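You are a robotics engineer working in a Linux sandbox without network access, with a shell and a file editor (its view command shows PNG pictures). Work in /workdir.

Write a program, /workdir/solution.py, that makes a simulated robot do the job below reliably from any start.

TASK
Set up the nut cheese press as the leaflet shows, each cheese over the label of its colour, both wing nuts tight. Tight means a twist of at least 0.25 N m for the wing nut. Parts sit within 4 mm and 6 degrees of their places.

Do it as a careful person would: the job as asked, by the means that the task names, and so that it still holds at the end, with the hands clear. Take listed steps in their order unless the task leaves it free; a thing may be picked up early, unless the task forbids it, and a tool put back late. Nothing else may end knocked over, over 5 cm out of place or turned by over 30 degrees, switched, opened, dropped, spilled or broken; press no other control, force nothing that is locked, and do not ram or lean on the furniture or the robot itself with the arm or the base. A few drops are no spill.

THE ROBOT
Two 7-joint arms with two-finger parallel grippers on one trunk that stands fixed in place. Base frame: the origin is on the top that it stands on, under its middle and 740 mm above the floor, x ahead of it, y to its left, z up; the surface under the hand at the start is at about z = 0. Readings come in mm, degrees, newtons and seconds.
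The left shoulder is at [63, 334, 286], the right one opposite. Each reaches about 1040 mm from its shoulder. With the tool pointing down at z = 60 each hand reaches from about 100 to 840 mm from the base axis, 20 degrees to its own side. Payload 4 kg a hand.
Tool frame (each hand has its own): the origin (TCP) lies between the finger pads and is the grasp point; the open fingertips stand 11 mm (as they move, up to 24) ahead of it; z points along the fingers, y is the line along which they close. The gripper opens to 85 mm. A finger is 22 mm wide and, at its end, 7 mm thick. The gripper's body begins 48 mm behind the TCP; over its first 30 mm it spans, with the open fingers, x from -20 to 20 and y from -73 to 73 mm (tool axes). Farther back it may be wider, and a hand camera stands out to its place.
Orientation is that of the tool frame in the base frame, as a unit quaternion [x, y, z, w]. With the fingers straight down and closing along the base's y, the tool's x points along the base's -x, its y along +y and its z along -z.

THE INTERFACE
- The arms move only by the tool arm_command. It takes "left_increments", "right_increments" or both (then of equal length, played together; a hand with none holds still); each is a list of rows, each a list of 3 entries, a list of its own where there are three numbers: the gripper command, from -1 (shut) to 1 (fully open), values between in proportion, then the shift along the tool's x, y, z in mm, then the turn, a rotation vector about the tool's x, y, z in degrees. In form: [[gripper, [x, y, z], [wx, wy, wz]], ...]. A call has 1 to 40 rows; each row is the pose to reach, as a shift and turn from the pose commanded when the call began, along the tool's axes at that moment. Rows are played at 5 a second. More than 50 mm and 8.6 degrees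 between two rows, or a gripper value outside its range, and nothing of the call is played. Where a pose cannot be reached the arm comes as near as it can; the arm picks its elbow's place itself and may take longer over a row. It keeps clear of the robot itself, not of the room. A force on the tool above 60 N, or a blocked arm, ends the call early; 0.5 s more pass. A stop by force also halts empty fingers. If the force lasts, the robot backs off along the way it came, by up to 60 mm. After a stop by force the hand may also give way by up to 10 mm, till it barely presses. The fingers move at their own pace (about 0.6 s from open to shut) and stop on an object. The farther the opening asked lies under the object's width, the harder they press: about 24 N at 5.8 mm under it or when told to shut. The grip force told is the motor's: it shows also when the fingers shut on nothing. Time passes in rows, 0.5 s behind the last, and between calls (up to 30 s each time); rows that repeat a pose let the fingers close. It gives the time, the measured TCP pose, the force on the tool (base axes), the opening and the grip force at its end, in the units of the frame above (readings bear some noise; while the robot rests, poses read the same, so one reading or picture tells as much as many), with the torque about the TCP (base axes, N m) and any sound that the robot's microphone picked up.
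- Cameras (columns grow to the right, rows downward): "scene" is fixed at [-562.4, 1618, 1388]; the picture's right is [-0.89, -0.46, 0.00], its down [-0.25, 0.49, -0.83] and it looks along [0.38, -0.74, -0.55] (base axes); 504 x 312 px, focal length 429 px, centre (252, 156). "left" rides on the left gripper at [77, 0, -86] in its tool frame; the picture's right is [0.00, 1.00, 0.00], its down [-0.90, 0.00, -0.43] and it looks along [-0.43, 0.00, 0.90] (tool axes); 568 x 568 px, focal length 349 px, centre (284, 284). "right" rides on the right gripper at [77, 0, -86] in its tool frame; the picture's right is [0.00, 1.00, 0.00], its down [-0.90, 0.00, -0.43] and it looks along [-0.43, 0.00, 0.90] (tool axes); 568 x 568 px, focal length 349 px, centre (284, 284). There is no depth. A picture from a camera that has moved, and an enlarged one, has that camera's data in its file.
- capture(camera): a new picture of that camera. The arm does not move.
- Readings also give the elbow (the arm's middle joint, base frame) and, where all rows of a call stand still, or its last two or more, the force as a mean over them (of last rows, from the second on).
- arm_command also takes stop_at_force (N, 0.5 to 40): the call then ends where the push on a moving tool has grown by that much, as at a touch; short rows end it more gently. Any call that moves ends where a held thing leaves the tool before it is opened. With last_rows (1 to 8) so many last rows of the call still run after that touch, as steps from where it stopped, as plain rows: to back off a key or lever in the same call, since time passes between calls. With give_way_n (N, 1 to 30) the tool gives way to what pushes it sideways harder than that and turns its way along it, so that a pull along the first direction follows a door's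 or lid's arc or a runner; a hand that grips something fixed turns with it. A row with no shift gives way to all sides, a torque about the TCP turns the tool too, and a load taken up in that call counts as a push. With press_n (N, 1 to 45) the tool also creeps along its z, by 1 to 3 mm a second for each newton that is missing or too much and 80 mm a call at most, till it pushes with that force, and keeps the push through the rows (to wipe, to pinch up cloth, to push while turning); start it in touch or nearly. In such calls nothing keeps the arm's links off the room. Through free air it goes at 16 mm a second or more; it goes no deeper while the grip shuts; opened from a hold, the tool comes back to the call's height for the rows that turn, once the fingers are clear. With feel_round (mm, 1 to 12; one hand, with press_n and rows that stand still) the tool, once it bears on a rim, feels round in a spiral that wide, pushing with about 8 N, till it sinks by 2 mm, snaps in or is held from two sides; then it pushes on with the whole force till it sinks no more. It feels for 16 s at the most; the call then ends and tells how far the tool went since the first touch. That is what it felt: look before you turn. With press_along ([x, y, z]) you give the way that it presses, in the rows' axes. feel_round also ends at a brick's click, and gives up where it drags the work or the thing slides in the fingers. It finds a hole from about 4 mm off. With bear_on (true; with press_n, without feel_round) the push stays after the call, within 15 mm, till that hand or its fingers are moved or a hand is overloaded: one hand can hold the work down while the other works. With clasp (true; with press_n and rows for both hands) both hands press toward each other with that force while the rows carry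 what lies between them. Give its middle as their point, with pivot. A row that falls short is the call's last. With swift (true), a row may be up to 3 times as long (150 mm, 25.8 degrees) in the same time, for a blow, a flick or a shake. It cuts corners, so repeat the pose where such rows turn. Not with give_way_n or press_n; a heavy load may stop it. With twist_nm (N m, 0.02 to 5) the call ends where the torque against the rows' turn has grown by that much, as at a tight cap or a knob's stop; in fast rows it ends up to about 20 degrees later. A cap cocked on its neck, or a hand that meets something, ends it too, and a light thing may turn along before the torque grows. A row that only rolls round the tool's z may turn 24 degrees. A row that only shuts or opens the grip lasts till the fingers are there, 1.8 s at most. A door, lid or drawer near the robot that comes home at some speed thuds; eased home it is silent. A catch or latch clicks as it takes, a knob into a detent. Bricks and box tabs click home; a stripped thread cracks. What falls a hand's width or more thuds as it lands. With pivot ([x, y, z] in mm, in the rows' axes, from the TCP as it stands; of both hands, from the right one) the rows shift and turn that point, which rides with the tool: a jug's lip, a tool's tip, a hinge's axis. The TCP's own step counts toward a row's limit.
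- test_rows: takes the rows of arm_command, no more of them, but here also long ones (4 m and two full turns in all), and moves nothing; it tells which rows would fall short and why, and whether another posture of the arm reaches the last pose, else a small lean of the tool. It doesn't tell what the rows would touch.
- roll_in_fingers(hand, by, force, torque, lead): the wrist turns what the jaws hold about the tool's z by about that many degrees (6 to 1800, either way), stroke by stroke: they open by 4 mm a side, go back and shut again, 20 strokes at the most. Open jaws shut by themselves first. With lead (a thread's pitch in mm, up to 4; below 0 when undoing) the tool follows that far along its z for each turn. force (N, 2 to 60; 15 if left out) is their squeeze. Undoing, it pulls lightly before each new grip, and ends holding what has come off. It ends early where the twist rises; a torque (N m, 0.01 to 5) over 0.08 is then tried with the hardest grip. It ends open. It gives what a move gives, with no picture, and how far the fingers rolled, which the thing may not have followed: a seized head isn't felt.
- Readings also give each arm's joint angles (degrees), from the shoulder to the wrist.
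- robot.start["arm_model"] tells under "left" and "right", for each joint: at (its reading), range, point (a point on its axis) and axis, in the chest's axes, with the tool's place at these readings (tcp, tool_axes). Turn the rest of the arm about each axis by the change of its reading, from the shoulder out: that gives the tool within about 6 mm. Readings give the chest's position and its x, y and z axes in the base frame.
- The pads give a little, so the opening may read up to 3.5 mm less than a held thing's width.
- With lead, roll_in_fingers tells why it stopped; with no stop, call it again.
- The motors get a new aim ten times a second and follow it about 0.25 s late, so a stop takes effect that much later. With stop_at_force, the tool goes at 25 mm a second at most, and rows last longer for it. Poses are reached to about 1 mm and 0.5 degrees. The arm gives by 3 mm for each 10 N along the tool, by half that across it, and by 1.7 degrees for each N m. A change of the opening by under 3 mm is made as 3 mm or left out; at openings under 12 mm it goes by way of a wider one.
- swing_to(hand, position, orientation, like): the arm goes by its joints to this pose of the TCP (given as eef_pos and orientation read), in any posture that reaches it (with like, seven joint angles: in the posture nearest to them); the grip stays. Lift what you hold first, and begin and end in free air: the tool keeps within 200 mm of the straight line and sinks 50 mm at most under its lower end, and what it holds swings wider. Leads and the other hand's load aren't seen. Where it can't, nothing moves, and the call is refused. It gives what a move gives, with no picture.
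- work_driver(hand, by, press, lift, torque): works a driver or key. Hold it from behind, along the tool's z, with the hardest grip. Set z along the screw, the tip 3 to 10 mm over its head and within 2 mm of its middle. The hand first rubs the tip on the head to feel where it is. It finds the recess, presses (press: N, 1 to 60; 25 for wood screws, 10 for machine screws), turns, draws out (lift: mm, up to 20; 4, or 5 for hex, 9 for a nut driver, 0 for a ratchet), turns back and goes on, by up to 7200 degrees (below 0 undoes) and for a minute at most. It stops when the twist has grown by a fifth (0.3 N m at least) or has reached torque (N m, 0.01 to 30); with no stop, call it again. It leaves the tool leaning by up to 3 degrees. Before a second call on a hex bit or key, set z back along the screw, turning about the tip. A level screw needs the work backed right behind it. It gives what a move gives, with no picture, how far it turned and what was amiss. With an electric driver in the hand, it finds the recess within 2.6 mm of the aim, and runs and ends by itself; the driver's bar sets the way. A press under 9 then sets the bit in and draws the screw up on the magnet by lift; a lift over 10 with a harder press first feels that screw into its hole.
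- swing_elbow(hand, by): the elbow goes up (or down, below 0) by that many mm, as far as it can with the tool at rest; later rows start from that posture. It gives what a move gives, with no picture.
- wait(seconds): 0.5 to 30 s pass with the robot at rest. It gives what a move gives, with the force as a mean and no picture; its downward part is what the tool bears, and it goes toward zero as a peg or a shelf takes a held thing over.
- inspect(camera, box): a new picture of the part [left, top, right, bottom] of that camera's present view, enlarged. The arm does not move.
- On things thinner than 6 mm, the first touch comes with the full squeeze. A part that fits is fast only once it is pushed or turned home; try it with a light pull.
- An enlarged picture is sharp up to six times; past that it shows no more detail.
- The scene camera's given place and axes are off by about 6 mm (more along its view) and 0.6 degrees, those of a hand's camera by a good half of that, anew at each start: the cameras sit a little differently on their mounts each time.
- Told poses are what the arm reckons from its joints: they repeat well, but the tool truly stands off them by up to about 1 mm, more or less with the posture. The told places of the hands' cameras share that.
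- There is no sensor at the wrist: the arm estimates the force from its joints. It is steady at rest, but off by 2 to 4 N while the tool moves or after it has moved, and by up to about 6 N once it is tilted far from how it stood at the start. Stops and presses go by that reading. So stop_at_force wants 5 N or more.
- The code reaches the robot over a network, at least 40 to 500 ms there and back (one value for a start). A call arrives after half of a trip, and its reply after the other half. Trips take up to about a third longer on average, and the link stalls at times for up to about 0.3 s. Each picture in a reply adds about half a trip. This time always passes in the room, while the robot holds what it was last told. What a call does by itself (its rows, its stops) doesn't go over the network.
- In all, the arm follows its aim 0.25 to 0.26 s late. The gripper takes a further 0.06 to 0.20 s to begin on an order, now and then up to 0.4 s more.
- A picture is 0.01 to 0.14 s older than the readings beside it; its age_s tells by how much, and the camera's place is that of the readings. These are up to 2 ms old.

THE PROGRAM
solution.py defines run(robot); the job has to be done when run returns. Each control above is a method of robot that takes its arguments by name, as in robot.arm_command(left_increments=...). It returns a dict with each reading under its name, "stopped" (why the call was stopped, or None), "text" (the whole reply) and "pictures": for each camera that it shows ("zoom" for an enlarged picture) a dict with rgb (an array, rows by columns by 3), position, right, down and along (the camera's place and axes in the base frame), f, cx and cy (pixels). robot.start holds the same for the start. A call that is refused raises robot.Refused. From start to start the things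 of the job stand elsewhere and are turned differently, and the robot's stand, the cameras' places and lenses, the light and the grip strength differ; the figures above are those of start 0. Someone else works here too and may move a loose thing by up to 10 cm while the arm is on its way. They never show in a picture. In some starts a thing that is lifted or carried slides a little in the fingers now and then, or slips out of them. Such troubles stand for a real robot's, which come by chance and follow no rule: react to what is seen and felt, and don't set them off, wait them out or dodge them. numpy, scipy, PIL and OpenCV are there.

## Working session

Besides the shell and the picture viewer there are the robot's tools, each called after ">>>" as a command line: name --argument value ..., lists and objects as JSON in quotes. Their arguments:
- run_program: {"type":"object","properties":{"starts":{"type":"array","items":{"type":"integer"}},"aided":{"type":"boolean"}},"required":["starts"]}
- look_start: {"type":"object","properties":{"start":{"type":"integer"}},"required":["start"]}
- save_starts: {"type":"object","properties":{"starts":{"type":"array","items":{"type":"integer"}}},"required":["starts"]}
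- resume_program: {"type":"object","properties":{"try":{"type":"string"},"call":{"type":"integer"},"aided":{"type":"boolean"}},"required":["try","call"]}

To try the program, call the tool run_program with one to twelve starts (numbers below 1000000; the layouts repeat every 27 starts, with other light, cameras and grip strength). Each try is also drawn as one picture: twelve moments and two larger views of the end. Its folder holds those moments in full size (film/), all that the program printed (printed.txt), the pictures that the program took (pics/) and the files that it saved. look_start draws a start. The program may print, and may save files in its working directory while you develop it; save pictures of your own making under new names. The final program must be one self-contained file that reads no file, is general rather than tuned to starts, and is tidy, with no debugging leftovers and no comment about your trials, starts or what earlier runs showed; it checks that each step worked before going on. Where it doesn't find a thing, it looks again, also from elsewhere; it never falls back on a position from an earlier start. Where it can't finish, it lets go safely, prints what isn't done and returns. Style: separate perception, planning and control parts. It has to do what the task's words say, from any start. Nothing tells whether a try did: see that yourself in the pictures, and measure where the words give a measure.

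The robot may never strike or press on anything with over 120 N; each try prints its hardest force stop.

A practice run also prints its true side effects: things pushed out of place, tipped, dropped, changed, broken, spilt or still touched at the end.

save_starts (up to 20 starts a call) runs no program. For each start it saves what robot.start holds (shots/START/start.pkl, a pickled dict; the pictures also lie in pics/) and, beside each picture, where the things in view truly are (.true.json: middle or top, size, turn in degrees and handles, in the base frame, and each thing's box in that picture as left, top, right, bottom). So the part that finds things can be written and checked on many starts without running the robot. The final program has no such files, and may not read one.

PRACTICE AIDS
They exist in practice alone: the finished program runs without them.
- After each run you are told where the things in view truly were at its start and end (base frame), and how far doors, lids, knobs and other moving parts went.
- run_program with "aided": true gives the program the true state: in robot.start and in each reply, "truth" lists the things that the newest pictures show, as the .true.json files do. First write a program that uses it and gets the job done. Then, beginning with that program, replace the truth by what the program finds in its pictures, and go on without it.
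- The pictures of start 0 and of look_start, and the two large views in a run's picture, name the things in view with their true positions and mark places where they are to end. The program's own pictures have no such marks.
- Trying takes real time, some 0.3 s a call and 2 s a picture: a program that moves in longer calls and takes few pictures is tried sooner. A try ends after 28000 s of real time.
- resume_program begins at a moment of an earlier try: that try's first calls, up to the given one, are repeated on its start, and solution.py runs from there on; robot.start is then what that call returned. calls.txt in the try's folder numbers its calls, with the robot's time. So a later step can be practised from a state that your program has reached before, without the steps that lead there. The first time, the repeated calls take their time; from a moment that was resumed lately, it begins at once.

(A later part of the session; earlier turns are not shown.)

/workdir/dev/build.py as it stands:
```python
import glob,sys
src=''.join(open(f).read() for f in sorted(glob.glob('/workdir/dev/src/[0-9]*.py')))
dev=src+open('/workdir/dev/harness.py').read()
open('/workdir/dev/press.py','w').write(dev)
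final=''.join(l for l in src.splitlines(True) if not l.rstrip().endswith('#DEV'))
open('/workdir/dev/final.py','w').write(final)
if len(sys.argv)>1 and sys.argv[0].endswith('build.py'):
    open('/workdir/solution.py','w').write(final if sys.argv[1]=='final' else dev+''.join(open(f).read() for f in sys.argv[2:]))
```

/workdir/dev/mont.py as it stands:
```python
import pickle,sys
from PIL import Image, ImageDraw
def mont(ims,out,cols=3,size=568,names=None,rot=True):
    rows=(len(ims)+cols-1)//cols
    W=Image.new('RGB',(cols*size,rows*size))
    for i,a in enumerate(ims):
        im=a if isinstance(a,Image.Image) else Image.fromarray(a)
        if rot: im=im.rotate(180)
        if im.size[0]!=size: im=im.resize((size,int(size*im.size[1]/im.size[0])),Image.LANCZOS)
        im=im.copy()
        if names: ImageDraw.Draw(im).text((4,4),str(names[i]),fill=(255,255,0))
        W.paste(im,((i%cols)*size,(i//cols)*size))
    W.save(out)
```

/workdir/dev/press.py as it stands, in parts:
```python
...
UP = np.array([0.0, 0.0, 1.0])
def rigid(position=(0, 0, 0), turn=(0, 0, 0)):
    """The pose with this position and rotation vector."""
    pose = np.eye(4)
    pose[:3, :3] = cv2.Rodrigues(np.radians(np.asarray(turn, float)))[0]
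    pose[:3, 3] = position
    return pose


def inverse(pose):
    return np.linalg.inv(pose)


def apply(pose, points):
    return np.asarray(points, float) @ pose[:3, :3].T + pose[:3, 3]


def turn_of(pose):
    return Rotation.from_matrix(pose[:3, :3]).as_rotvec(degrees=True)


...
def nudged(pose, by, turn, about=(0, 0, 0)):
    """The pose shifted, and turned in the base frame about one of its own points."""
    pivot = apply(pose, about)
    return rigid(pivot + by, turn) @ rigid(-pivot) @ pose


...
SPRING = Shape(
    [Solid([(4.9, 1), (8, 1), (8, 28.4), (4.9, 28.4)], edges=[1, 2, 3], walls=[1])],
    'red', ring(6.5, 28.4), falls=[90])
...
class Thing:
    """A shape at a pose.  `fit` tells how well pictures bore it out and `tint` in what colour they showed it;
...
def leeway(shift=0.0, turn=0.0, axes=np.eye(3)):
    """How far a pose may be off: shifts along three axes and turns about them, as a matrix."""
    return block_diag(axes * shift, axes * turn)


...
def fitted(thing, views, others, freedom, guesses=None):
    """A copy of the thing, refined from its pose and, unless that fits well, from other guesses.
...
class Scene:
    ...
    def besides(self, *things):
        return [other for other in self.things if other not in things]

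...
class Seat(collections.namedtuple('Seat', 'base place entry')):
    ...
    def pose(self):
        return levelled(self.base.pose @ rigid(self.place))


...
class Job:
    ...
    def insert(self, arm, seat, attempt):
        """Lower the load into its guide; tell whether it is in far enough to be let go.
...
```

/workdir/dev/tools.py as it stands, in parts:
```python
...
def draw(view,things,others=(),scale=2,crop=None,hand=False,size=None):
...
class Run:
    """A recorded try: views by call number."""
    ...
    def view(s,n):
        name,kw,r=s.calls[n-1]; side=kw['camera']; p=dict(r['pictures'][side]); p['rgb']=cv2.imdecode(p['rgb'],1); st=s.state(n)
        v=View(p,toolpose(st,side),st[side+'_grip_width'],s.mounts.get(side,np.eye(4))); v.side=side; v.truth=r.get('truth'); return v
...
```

```bash
cd /workdir; sed -n 1,152p dev/src/2_shapes.py; cat dev/harness.py | head -80
```

```text
# ======================================================================================== shapes

class Solid:
    """A profile of (radius, height) corners swept round a rectangular core; with no core it is round.

    `edges` picks the corners that show as edges in a picture, `walls` the upright sides that show
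    as outlines of a round solid.
    """
    CELL = 0.25

    def __init__(self, profile, edges=(), walls=(), core=(0, 0), at=(0, 0, 0), turn=(0, 0, 0)):
        self.profile = np.array(profile, float)
        self.edges, self.walls, self.core = edges, walls, np.array(core, float)
        self.pose = rigid(at, turn)
        self.to_local = inverse(self.pose)
        self.low = self.profile.min(0) - 1
        cells = np.round((self.profile - self.low) / self.CELL).astype(np.int32)
        section = np.zeros(cells.max(0)[::-1] + 5, np.uint8)
        cv2.fillPoly(section, [cells], 1)
        section[:, :5] = section[:, 4:5] * (self.profile[:, 0].min() == 0)
        self.section = cv2.erode(section, np.ones((3, 3), np.uint8)) > 0

    def contains(self, points):
        local = apply(self.to_local, points)
        beyond = np.maximum(np.abs(local[:, :2]) - self.core, 0)
        rows, columns = self.section.shape
        column = np.clip((np.hypot(*beyond.T) - self.low[0]) / self.CELL + 0.5, 0, columns - 1)
        row = np.clip((local[:, 2] - self.low[1]) / self.CELL + 0.5, 0, rows - 1)
        return self.section[row.astype(int), column.astype(int)]

    def loop(self, radius, height, step):
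        """Points and tangents of the closed line through one corner of the profile."""
        points, tangents = [], []
        arcs = int(np.ceil(radius * np.pi / 2 / step))
        for quarter, signs in enumerate([(1, 1), (-1, 1), (-1, -1), (1, -1)]):
            corner = self.core * signs
            for angle in (quarter + (np.arange(arcs) + 0.5) / max(arcs, 1)) * np.pi / 2:
                points.append(corner + radius * np.array([np.cos(angle), np.sin(angle)]))
                tangents.append((-np.sin(angle), np.cos(angle)))
            out = np.array([(0, 1), (-1, 0), (0, -1), (1, 0)][quarter])
            along, length = np.array([-out[1], out[0]]), 2 * self.core[quarter % 2]
            count = int(np.ceil(length / step))
            for k in range(count):
                points.append(corner + radius * out + along * length * (k + 0.5) / count)
                tangents.append(along)
        if not points:
            return np.zeros((0, 3)), np.zeros((0, 3))
        points = np.column_stack([points, np.full(len(points), height)])
        return apply(self.pose, points), np.array(tangents) @ self.pose[:3, :2].T

    def creases(self):
        for radius, height in self.profile[list(self.edges)]:
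            yield self.loop(radius, height, np.clip(0.14 * (radius + self.core.max()), 1.2, 5))

    def outlines(self, eye):
        """Points and tangents of the lines where the round walls turn away from the eye."""
        x, y, _ = apply(self.to_local, eye)
        for wall in self.walls:
            (radius, bottom), (_, top) = self.profile[wall:wall + 2]
            if np.hypot(x, y) < 1.5 * radius:
                continue
            count = int(np.clip(abs(top - bottom) / 2.5, 2, 20))
            heights = bottom + (top - bottom) * (np.arange(count) + 0.5) / count
            for side in (-1, 1):
                angle = np.arctan2(y, x) + side * np.arccos(radius / np.hypot(x, y))
                line = grid([radius * np.cos(angle)], [radius * np.sin(angle)], heights)
                yield apply(self.pose, line), np.tile(self.pose[:3, 2], (count, 1))

    def skin(self, step):
        """Points all over the surface."""
        points = []
        for a, b in zip(self.profile, np.roll(self.profile, -1, 0)):
            for corner in np.linspace(a, b, int(np.linalg.norm(b - a) / step) + 2)[:-1]:
                points.append(self.loop(*corner, step)[0])
        if self.profile[:, 0].min() == 0:
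            heights = self.profile[self.profile[:, 0] == 0, 1]
            points.append(apply(self.pose, grid(*(spread(half, step) for half in self.core), heights)))
        return np.vstack(points)


class Slice(Solid):
    """A thin slice along the axis of a round solid, such as a pair of wings."""

    def __init__(self, profile, thickness):
        super().__init__(profile)
        self.half = thickness / 2

    def contains(self, points):
        return super().contains(points) & (np.abs(points[:, 1]) < self.half - self.CELL)

    def creases(self, step=1.6):
        for a, b, (x, y) in ((a, b, signs) for a, b in zip(self.profile, self.profile[1:])
                             for signs in grid((-1, 1), (-self.half, self.half))):
            ends = np.array([(x * a[0], y, a[1]), (x * b[0], y, b[1])])
            points = np.linspace(*ends, 2 * int(np.ceil(np.linalg.norm(b - a) / step)) + 1)[1::2]
            yield points, np.tile(unit(ends[1] - ends[0]), (len(points), 1))

    def skin(self, step):
        return np.vstack([points for points, _ in self.creases(min(step, 1.6))])


def block(x, y, z, edges=(), rounding=0.5, turn=(0, 0, 0)):
    """A box over three (from, to) ranges, turned about its middle."""
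    middle, half = np.mean([x, y, z], 1), np.abs(np.diff([x, y, z])[:, 0]) / 2
    profile = [(0, -half[2]), (rounding, -half[2]), (rounding, half[2]), (0, half[2])]
    return Solid(profile, edges, core=half[:2] - rounding, at=middle, turn=turn)


def line(radius, height, core=(0, 0), at=(0, 0, 0)):
    """An edge with no substance of its own, such as the rim of a hole."""
    return Solid([(radius, height)], edges=[0], core=core, at=at)


class Shape:
    """Solids in one frame, with its origin in the middle of the underside.

    `paint` are points that show its colour, `symmetry` is the turn after which it looks the same (0 if it is
    round), and `falls` are the rolls in which it can lie when it has tipped over.
    """

    def __init__(self, solids, colour=None, paint=None, symmetry=0, falls=()):
        self.solids, self.colour, self.paint, self.symmetry = solids, colour, paint, symmetry
        self.skin = np.vstack([solid.skin(4.0) for solid in solids])
        self.low, self.high = self.skin.min(0) - 0.5, self.skin.max(0) + 0.5
        self.height = self.skin[:, 2].max()
        self.middle = np.array([0, 0, self.height / 2])
        self.radius = np.hypot(*self.skin[:, :2].T).max()
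        self.creases = [crease for solid in solids for crease in solid.creases()]
        rolled = [rigid(turn=(roll, 0, 0)) @ rigid(-self.middle) for roll in (0, *falls)]
        self.rests = [shifted(pose, -apply(pose, self.skin)[:, 2].min() * UP) for pose in rolled]

    def fine_skin(self):
        return np.vstack([solid.skin(1.4) for solid in self.solids])

    def contains(self, points):
        inside = np.all((points > self.low) & (points < self.high), axis=1)
        near = points[inside]
        inside[inside] = np.any([solid.contains(near) for solid in self.solids], axis=0)
        return inside

    def edges(self, eye):
        lines = self.creases + [outline for solid in self.solids for outline in solid.outlines(eye)]
        return np.vstack([points for points, _ in lines]), np.vstack([tangents for _, tangents in lines])


def ring(radius, height, count=12):
    angles = np.arange(count) * 2 * np.pi / count
    return np.column_stack([radius * np.cos(angles), radius * np.sin(angles), np.full(count, height)])


SLOTS = (-65.5, 0.0, 65.5)      # along the pan: its three rings, and the slab's three labels


# ---------------------------------------------------------------- development harness
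import pickle, time, traceback
np.set_printoptions(precision=2, suppress=True, linewidth=250)
_LOG = []; _CALLS = []; _T0 = time.time()
def _fmt(a):
    if isinstance(a, float): return '%.2f' % a
    if isinstance(a, (tuple, list)): return '(' + ' '.join(map(_fmt, a)) + ')'
    return str(a).replace('\n', '')
def log(*a):
    _LOG.append('#%d ' % len(_CALLS) + ' '.join(map(_fmt, a)))
    if ECHO: print(_LOG[-1])
ECHO = False
def log_move(arm, reply, n, guards):
    s = arm.side; p = np.array(reply[s + '_eef_pos'])
    pose = rigid(p, Rotation.from_quat(reply[s + '_orientation']).as_rotvec(degrees=True))
    log('   %s t=%.1f n=%d' % (s[0], reply['time_s'], n), stance_of(pose, s).round(1), 'e', p - arm.aim[:3, 3], turn_of(pose @ inverse(arm.aim)).round(1),
        'w', reply[s + '_grip_width'], reply[s + '_gripper_force'], 'F', np.array(reply[s + '_force']), 'Tz', reply[s + '_ft_torque'][2],
        'sw %.0f q7 %.0f' % (swivel_of(np.array(reply[s + '_elbow']), pose, s), reply[s + '_joint angles'][6]), ' '.join(guards),
        *[l for l in reply['text'].split('\n') if l and not l.startswith(('time', 'left', 'right', 'chest', 'truth'))])
_TRUTH = []; _CAP = 1800
def truth_gap(thing):
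    key = {'cheese': 'nut cheese', 'drip pan': 'pan'}.get(thing.name, thing.name)
    items = [t for t in _TRUTH if key in t['name']]
    if not items: return ''
    t = min(items, key=lambda t: np.linalg.norm(thing.middle - t['centre']))
    return '| err %s tilt %s' % ((thing.middle - t['centre']).round(1), t['tilt'])
_STATES = {}; _JOB = []
_job_init = Job.__init__
def _init(self, robot):
    _job_init(self, robot); _JOB[:] = [self]
Job.__init__ = _init
def _snapshot():
    job = _JOB[0]; sc = job.scene; names = {id(v): k for k, v in globals().items() if isinstance(v, Shape)}
    pack = lambda t: (t.name, names[id(t.shape)], t.pose.copy(), t.fit, t.tint)
    return dict(things=[pack(t) for t in sc.things], fixtures=[pack(t) for t in sc.fixtures], press=[sc.things.index(t) for t in sc.press], labels=job.labels,
                arms={a.side: dict(mount=a.mount, aim=a.aim, pose=a.pose, opening=a.opening, width=a.width, hold=a.hold, grip=a.grip and tuple(a.grip), load=sc.things.index(a.load) if a.load else None) for a in (job.left, job.right)})
class _Recorder:
    def __init__(self, robot): self.robot, self.start, self.Refused = robot, robot.start, robot.Refused
    def __getattr__(self, name):
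        def call(**kw):
            try: r = getattr(self.robot, name)(**kw)
            except self.Refused as e:
                _CALLS.append((name, kw, {'refused': str(e)})); raise
            if name == 'capture': _TRUTH[:] = r.get('truth') or []; _STATES[len(_CALLS) + 1] = _snapshot()
            keep = dict(r); keep['pictures'] = {k: {**v, 'rgb': cv2.imencode('.png', np.ascontiguousarray(v['rgb']))[1]} for k, v in (r.get('pictures') or {}).items()}
            _CALLS.append((name, kw, keep))
            if (r.get('time_s') or 0) > _CAP: raise RuntimeError('time cap')
            return r
        return call
_run = run
def run(robot):
    try: _run(_Recorder(robot))
    except Exception:
        log(traceback.format_exc()); print(traceback.format_exc()[-600:])
    log('real %.0f s' % (time.time() - _T0))
    open('log.txt', 'w').write('\n'.join(_LOG) + '\n')
    pickle.dump(({k: v for k, v in robot.start.items() if k != 'pictures'}, _CALLS), open('calls.pkl', 'wb'))
    pickle.dump(_STATES, open('states.pkl', 'wb'))
```

```bash
cd /workdir; cat > /tmp/s1.py <<'E'
import sys; sys.path.insert(0,'/workdir/dev')
from tools import *
ims=[]
for a in sys.argv[1:]:
    r,n=a.split(':'); n=int(n); R=Run(r); v=R.view(n); sc=R.scene(n); part=sc.load; others=sc.besides(part)
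    axes,pad=v.hand.pose[:3,:3],apply(v.hand.pose,19*UP)
    fr=leeway((0.8,.15,1.5),(0,1,0),axes)
    res=[]
    for sw in (0,7,-7,14,-14):
        row=[]
        for sl in (0,3.5,7,10.5):
            turn=axes@(0,sw,0); mid=apply(rigid(pad,turn),part.middle-pad-sl*UP)
            t=Thing('s',SPRING,nudged(part.pose,mid-part.middle,turn,SPRING.middle))
            t=fitted(t,[v],others,fr,[])
            row.append('%.2f %s %5.1f'%(t.fit,(axes.T@(t.middle-part.middle)).round(1),(axes.T@turn_of(t.pose@inverse(part.pose)))[1])); res.append((sw,t))
        print(a,sw,' | '.join(row))
    for sw in (0,None):
        t=max((t for s,t in res if sw is None or s==sw),key=lambda t:t.fit)
        v.rgb=np.clip(255*(R.view(n).rgb/255)**.6,0,255)
        ims.append(draw(v,[t],others,crop=(part.middle,24),size=500))
im=np.vstack([np.hstack(ims[k:k+4]) for k in range(0,len(ims),4)])
cv2.imwrite('/tmp/m.png',im[...,::-1])
E
grep -H "held spring" runs/037_start103/log.txt runs/039_start117/log.txt runs/041_start129/log.txt runs/042_start144/log.txt| cut -c1-120;  python /tmp/s1.py 042_start135:210 042_start135:196 041_start133:197 041_start133:201
```

```text
runs/037_start103/log.txt:#206 held spring 0.57 [ 0.14  1.64 -0.7 ] [ 4.48  4.4  -0.24] 
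runs/037_start103/log.txt:#208 held spring 0.56 [ 0.37  0.04 -0.74] [ 0.7   1.23 -0.04] 
runs/037_start103/log.txt:#220 held spring 0.60 [-0.59  1.54  1.12] [-0.27  1.81 -0.  ] 
runs/039_start117/log.txt:#205 held spring 0.56 [-0.35  0.39  1.32] [ 0.32  0.   -0.  ] 
runs/039_start117/log.txt:#217 held spring 0.58 [ 0.4   0.04 -0.89] [6.   0.02 0.03] 
runs/039_start117/log.txt:#219 held spring 0.56 [-0.18 -0.05 -0.05] [-1.41 -0.   -0.01] 
runs/041_start129/log.txt:#198 held spring 0.50 [ 0.16 -0.44 -0.73] [2.48 4.35 0.02] 
runs/041_start129/log.txt:#200 held spring 0.60 [ 0.57 -0.16 -0.49] [-0.84 -1.48 -0.01] 
runs/041_start129/log.txt:#212 held spring 0.50 [ 0.06 -0.49  1.89] [-0.09 -0.16 -0.  ] 
runs/041_start129/log.txt:#216 held spring 0.57 [-0.8  -0.36  1.35] [0.74 1.28 0.  ] 
runs/041_start129/log.txt:#219 held spring 0.64 [-0.92 -0.   -0.47] [0.49 0.85 0.  ] 
runs/041_start129/log.txt:#223 held spring 0.57 [ 0.32 -0.02  2.09] [3.99 6.9  0.02] 
runs/042_start144/log.txt:#211 held spring 0.60 [ 0.41 -0.33  0.12] [ 0.88 -0.   -0.  ] 
runs/042_start144/log.txt:#223 held spring 0.55 [0.21 0.32 2.19] [4.91 0.   0.01] 
runs/042_start144/log.txt:#225 held spring 0.60 [ 0.43  0.04 -1.45] [-0.22 -0.   -0.  ] 
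042_start135:210 0 0.52 [-0.9 -0.3  1.7]  -0.4 | 0.52 [-1.1 -0.3  2. ]  -0.9 | 0.32 [-0.7 -0.2  6.4]   0.6 | 0.38 [-0.4 -0.2 10. ]   0.7
042_start135:210 7 0.32 [-2.  -0.3  2.8]   5.7 | 0.44 [-1.9 -0.2  3.3]   5.2 | 0.29 [ 0.7 -0.2  7.1]   6.8 | 0.34 [ 1.2 -0.1 10.1]   6.3
042_start135:210 -7 0.46 [ 0.9 -0.1 -0.2]  -5.7 | 0.45 [ 0.  -0.2  1.7]  -6.6 | 0.48 [-1.5 -0.2  6.5]  -9.6 | 0.35 [-1.8 -0.2 10. ]  -7.1
042_start135:210 14 0.25 [-1.8 -0.2  0.9]  11.9 | 0.30 [-0.8 -0.2  2.8]  13.7 | 0.25 [ 1.5 -0.2  7.7]  13.7 | 0.31 [ 1.6 -0.1  9.9]  15.0
042_start135:210 -14 0.49 [ 0.8 -0.1 -1.5] -12.0 | 0.51 [-0.4 -0.2  4.4] -12.7 | 0.54 [-1.4 -0.3  5.7] -12.2 | 0.50 [-2.8 -0.3  9.3] -15.2
042_start135:196 0 0.60 [-0.5 -0.1  1.7]  -0.4 | 0.60 [-0.8 -0.1  2.1]  -0.5 | 0.36 [-1.3 -0.1  6.2]  -1.1 | 0.35 [-0.6 -0.1 10.2]   0.7
042_start135:196 7 0.46 [-1.7 -0.1  2.8]   6.0 | 0.50 [-2.1 -0.1  3.6]   5.9 | 0.36 [ 0.5 -0.1  7.3]   6.6 | 0.36 [ 1.  -0.1 10.7]   6.6
042_start135:196 -7 0.51 [ 0.6 -0.   0.1]  -5.2 | 0.48 [-0.  -0.1  1.9]  -5.4 | 0.51 [-1.6 -0.1  6.5]  -9.4 | 0.35 [-1.6 -0.1 10.8]  -7.4
042_start135:196 14 0.24 [-1.4 -0.1  0.8]  12.8 | 0.36 [-0.9 -0.1  3. ]  13.8 | 0.35 [ 0.9 -0.1  6.5]  14.3 | 0.33 [ 1.5 -0.1  9.7]  14.8
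042_start135:196 -14 0.53 [ 0.1 -0.  -0.8] -12.2 | 0.50 [-0.2 -0.   4.4] -11.8 | 0.51 [-1.  -0.1  5.6] -11.4 | 0.51 [-2.8 -0.  10.4] -14.9
041_start133:197 0 0.48 [-0.1 -0.3  1. ]  -0.6 | 0.53 [-0.4 -0.3  2.9]  -1.3 | 0.34 [-0.1 -0.3  7.1]  -1.2 | 0.36 [ 0.2 -0.2 11.7]   0.4
041_start133:197 7 0.25 [-0.8 -0.3  1.4]   7.3 | 0.42 [-0.7 -0.3  3.4]   4.7 | 0.34 [ 0.4 -0.2  5.7]   6.8 | 0.34 [ 0.9 -0.2  9.4]   6.8
041_start133:197 -7 0.48 [ 0.6 -0.3  0.2]  -5.3 | 0.40 [-0.1 -0.3  2.9]  -7.5 | 0.42 [-0.8 -0.3  5. ]  -7.5 | 0.40 [-1.3 -0.2  8.8]  -8.4
041_start133:197 14 0.25 [-1.2 -0.1  2.9]  13.1 | 0.31 [-0.4 -0.2  2.4]  12.4 | 0.32 [ 1.3 -0.2  6.1]  13.3 | 0.33 [ 2.2 -0.2 11.2]  14.4
041_start133:197 -14 0.47 [ 1.3 -0.1 -0.2] -12.7 | 0.45 [ 0.  -0.2  2.6] -11.4 | 0.46 [-1.2 -0.2  7.3] -13.7 | 0.47 [-2.3 -0.2  8.5] -13.5
041_start133:201 0 0.37 [ 0.1  0.1 -3. ]  -0.7 | 0.33 [ 0.5 -0.   3.5]   0.2 | 0.31 [ 0.1 -0.   6.8]   0.0 | 0.35 [ 0.3 -0.1 10.6]   0.2
041_start133:201 7 0.37 [ 0.3  0.1 -2.2]   7.0 | 0.34 [0.8 0.  2.6]   6.0 | 0.33 [1.4 0.1 6.9]   7.4 | 0.37 [ 1.5 -0.  10.5]   6.5
041_start133:201 -7 0.39 [ 0.1  0.1 -2.2]  -6.9 | 0.35 [-0.  -0.   3.7]  -6.5 | 0.39 [-0.3 -0.1  6.9]  -6.7 | 0.37 [-1.2 -0.1 10.7]  -6.8
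041_start133:201 14 0.27 [ 0.8  0.1 -1. ]  13.0 | 0.30 [1.1 0.1 2.8]  14.0 | 0.32 [2.4 0.  6.7]  13.9 | 0.33 [ 2.4  0.  10. ]  13.2
041_start133:201 -14 0.42 [-0.6  0.1 -1.5] -16.2 | 0.33 [-0.9 -0.   2.9] -14.1 | 0.37 [-1.5 -0.1  6.5] -13.3 | 0.38 [-1.6 -0.1 10.5] -14.3
```

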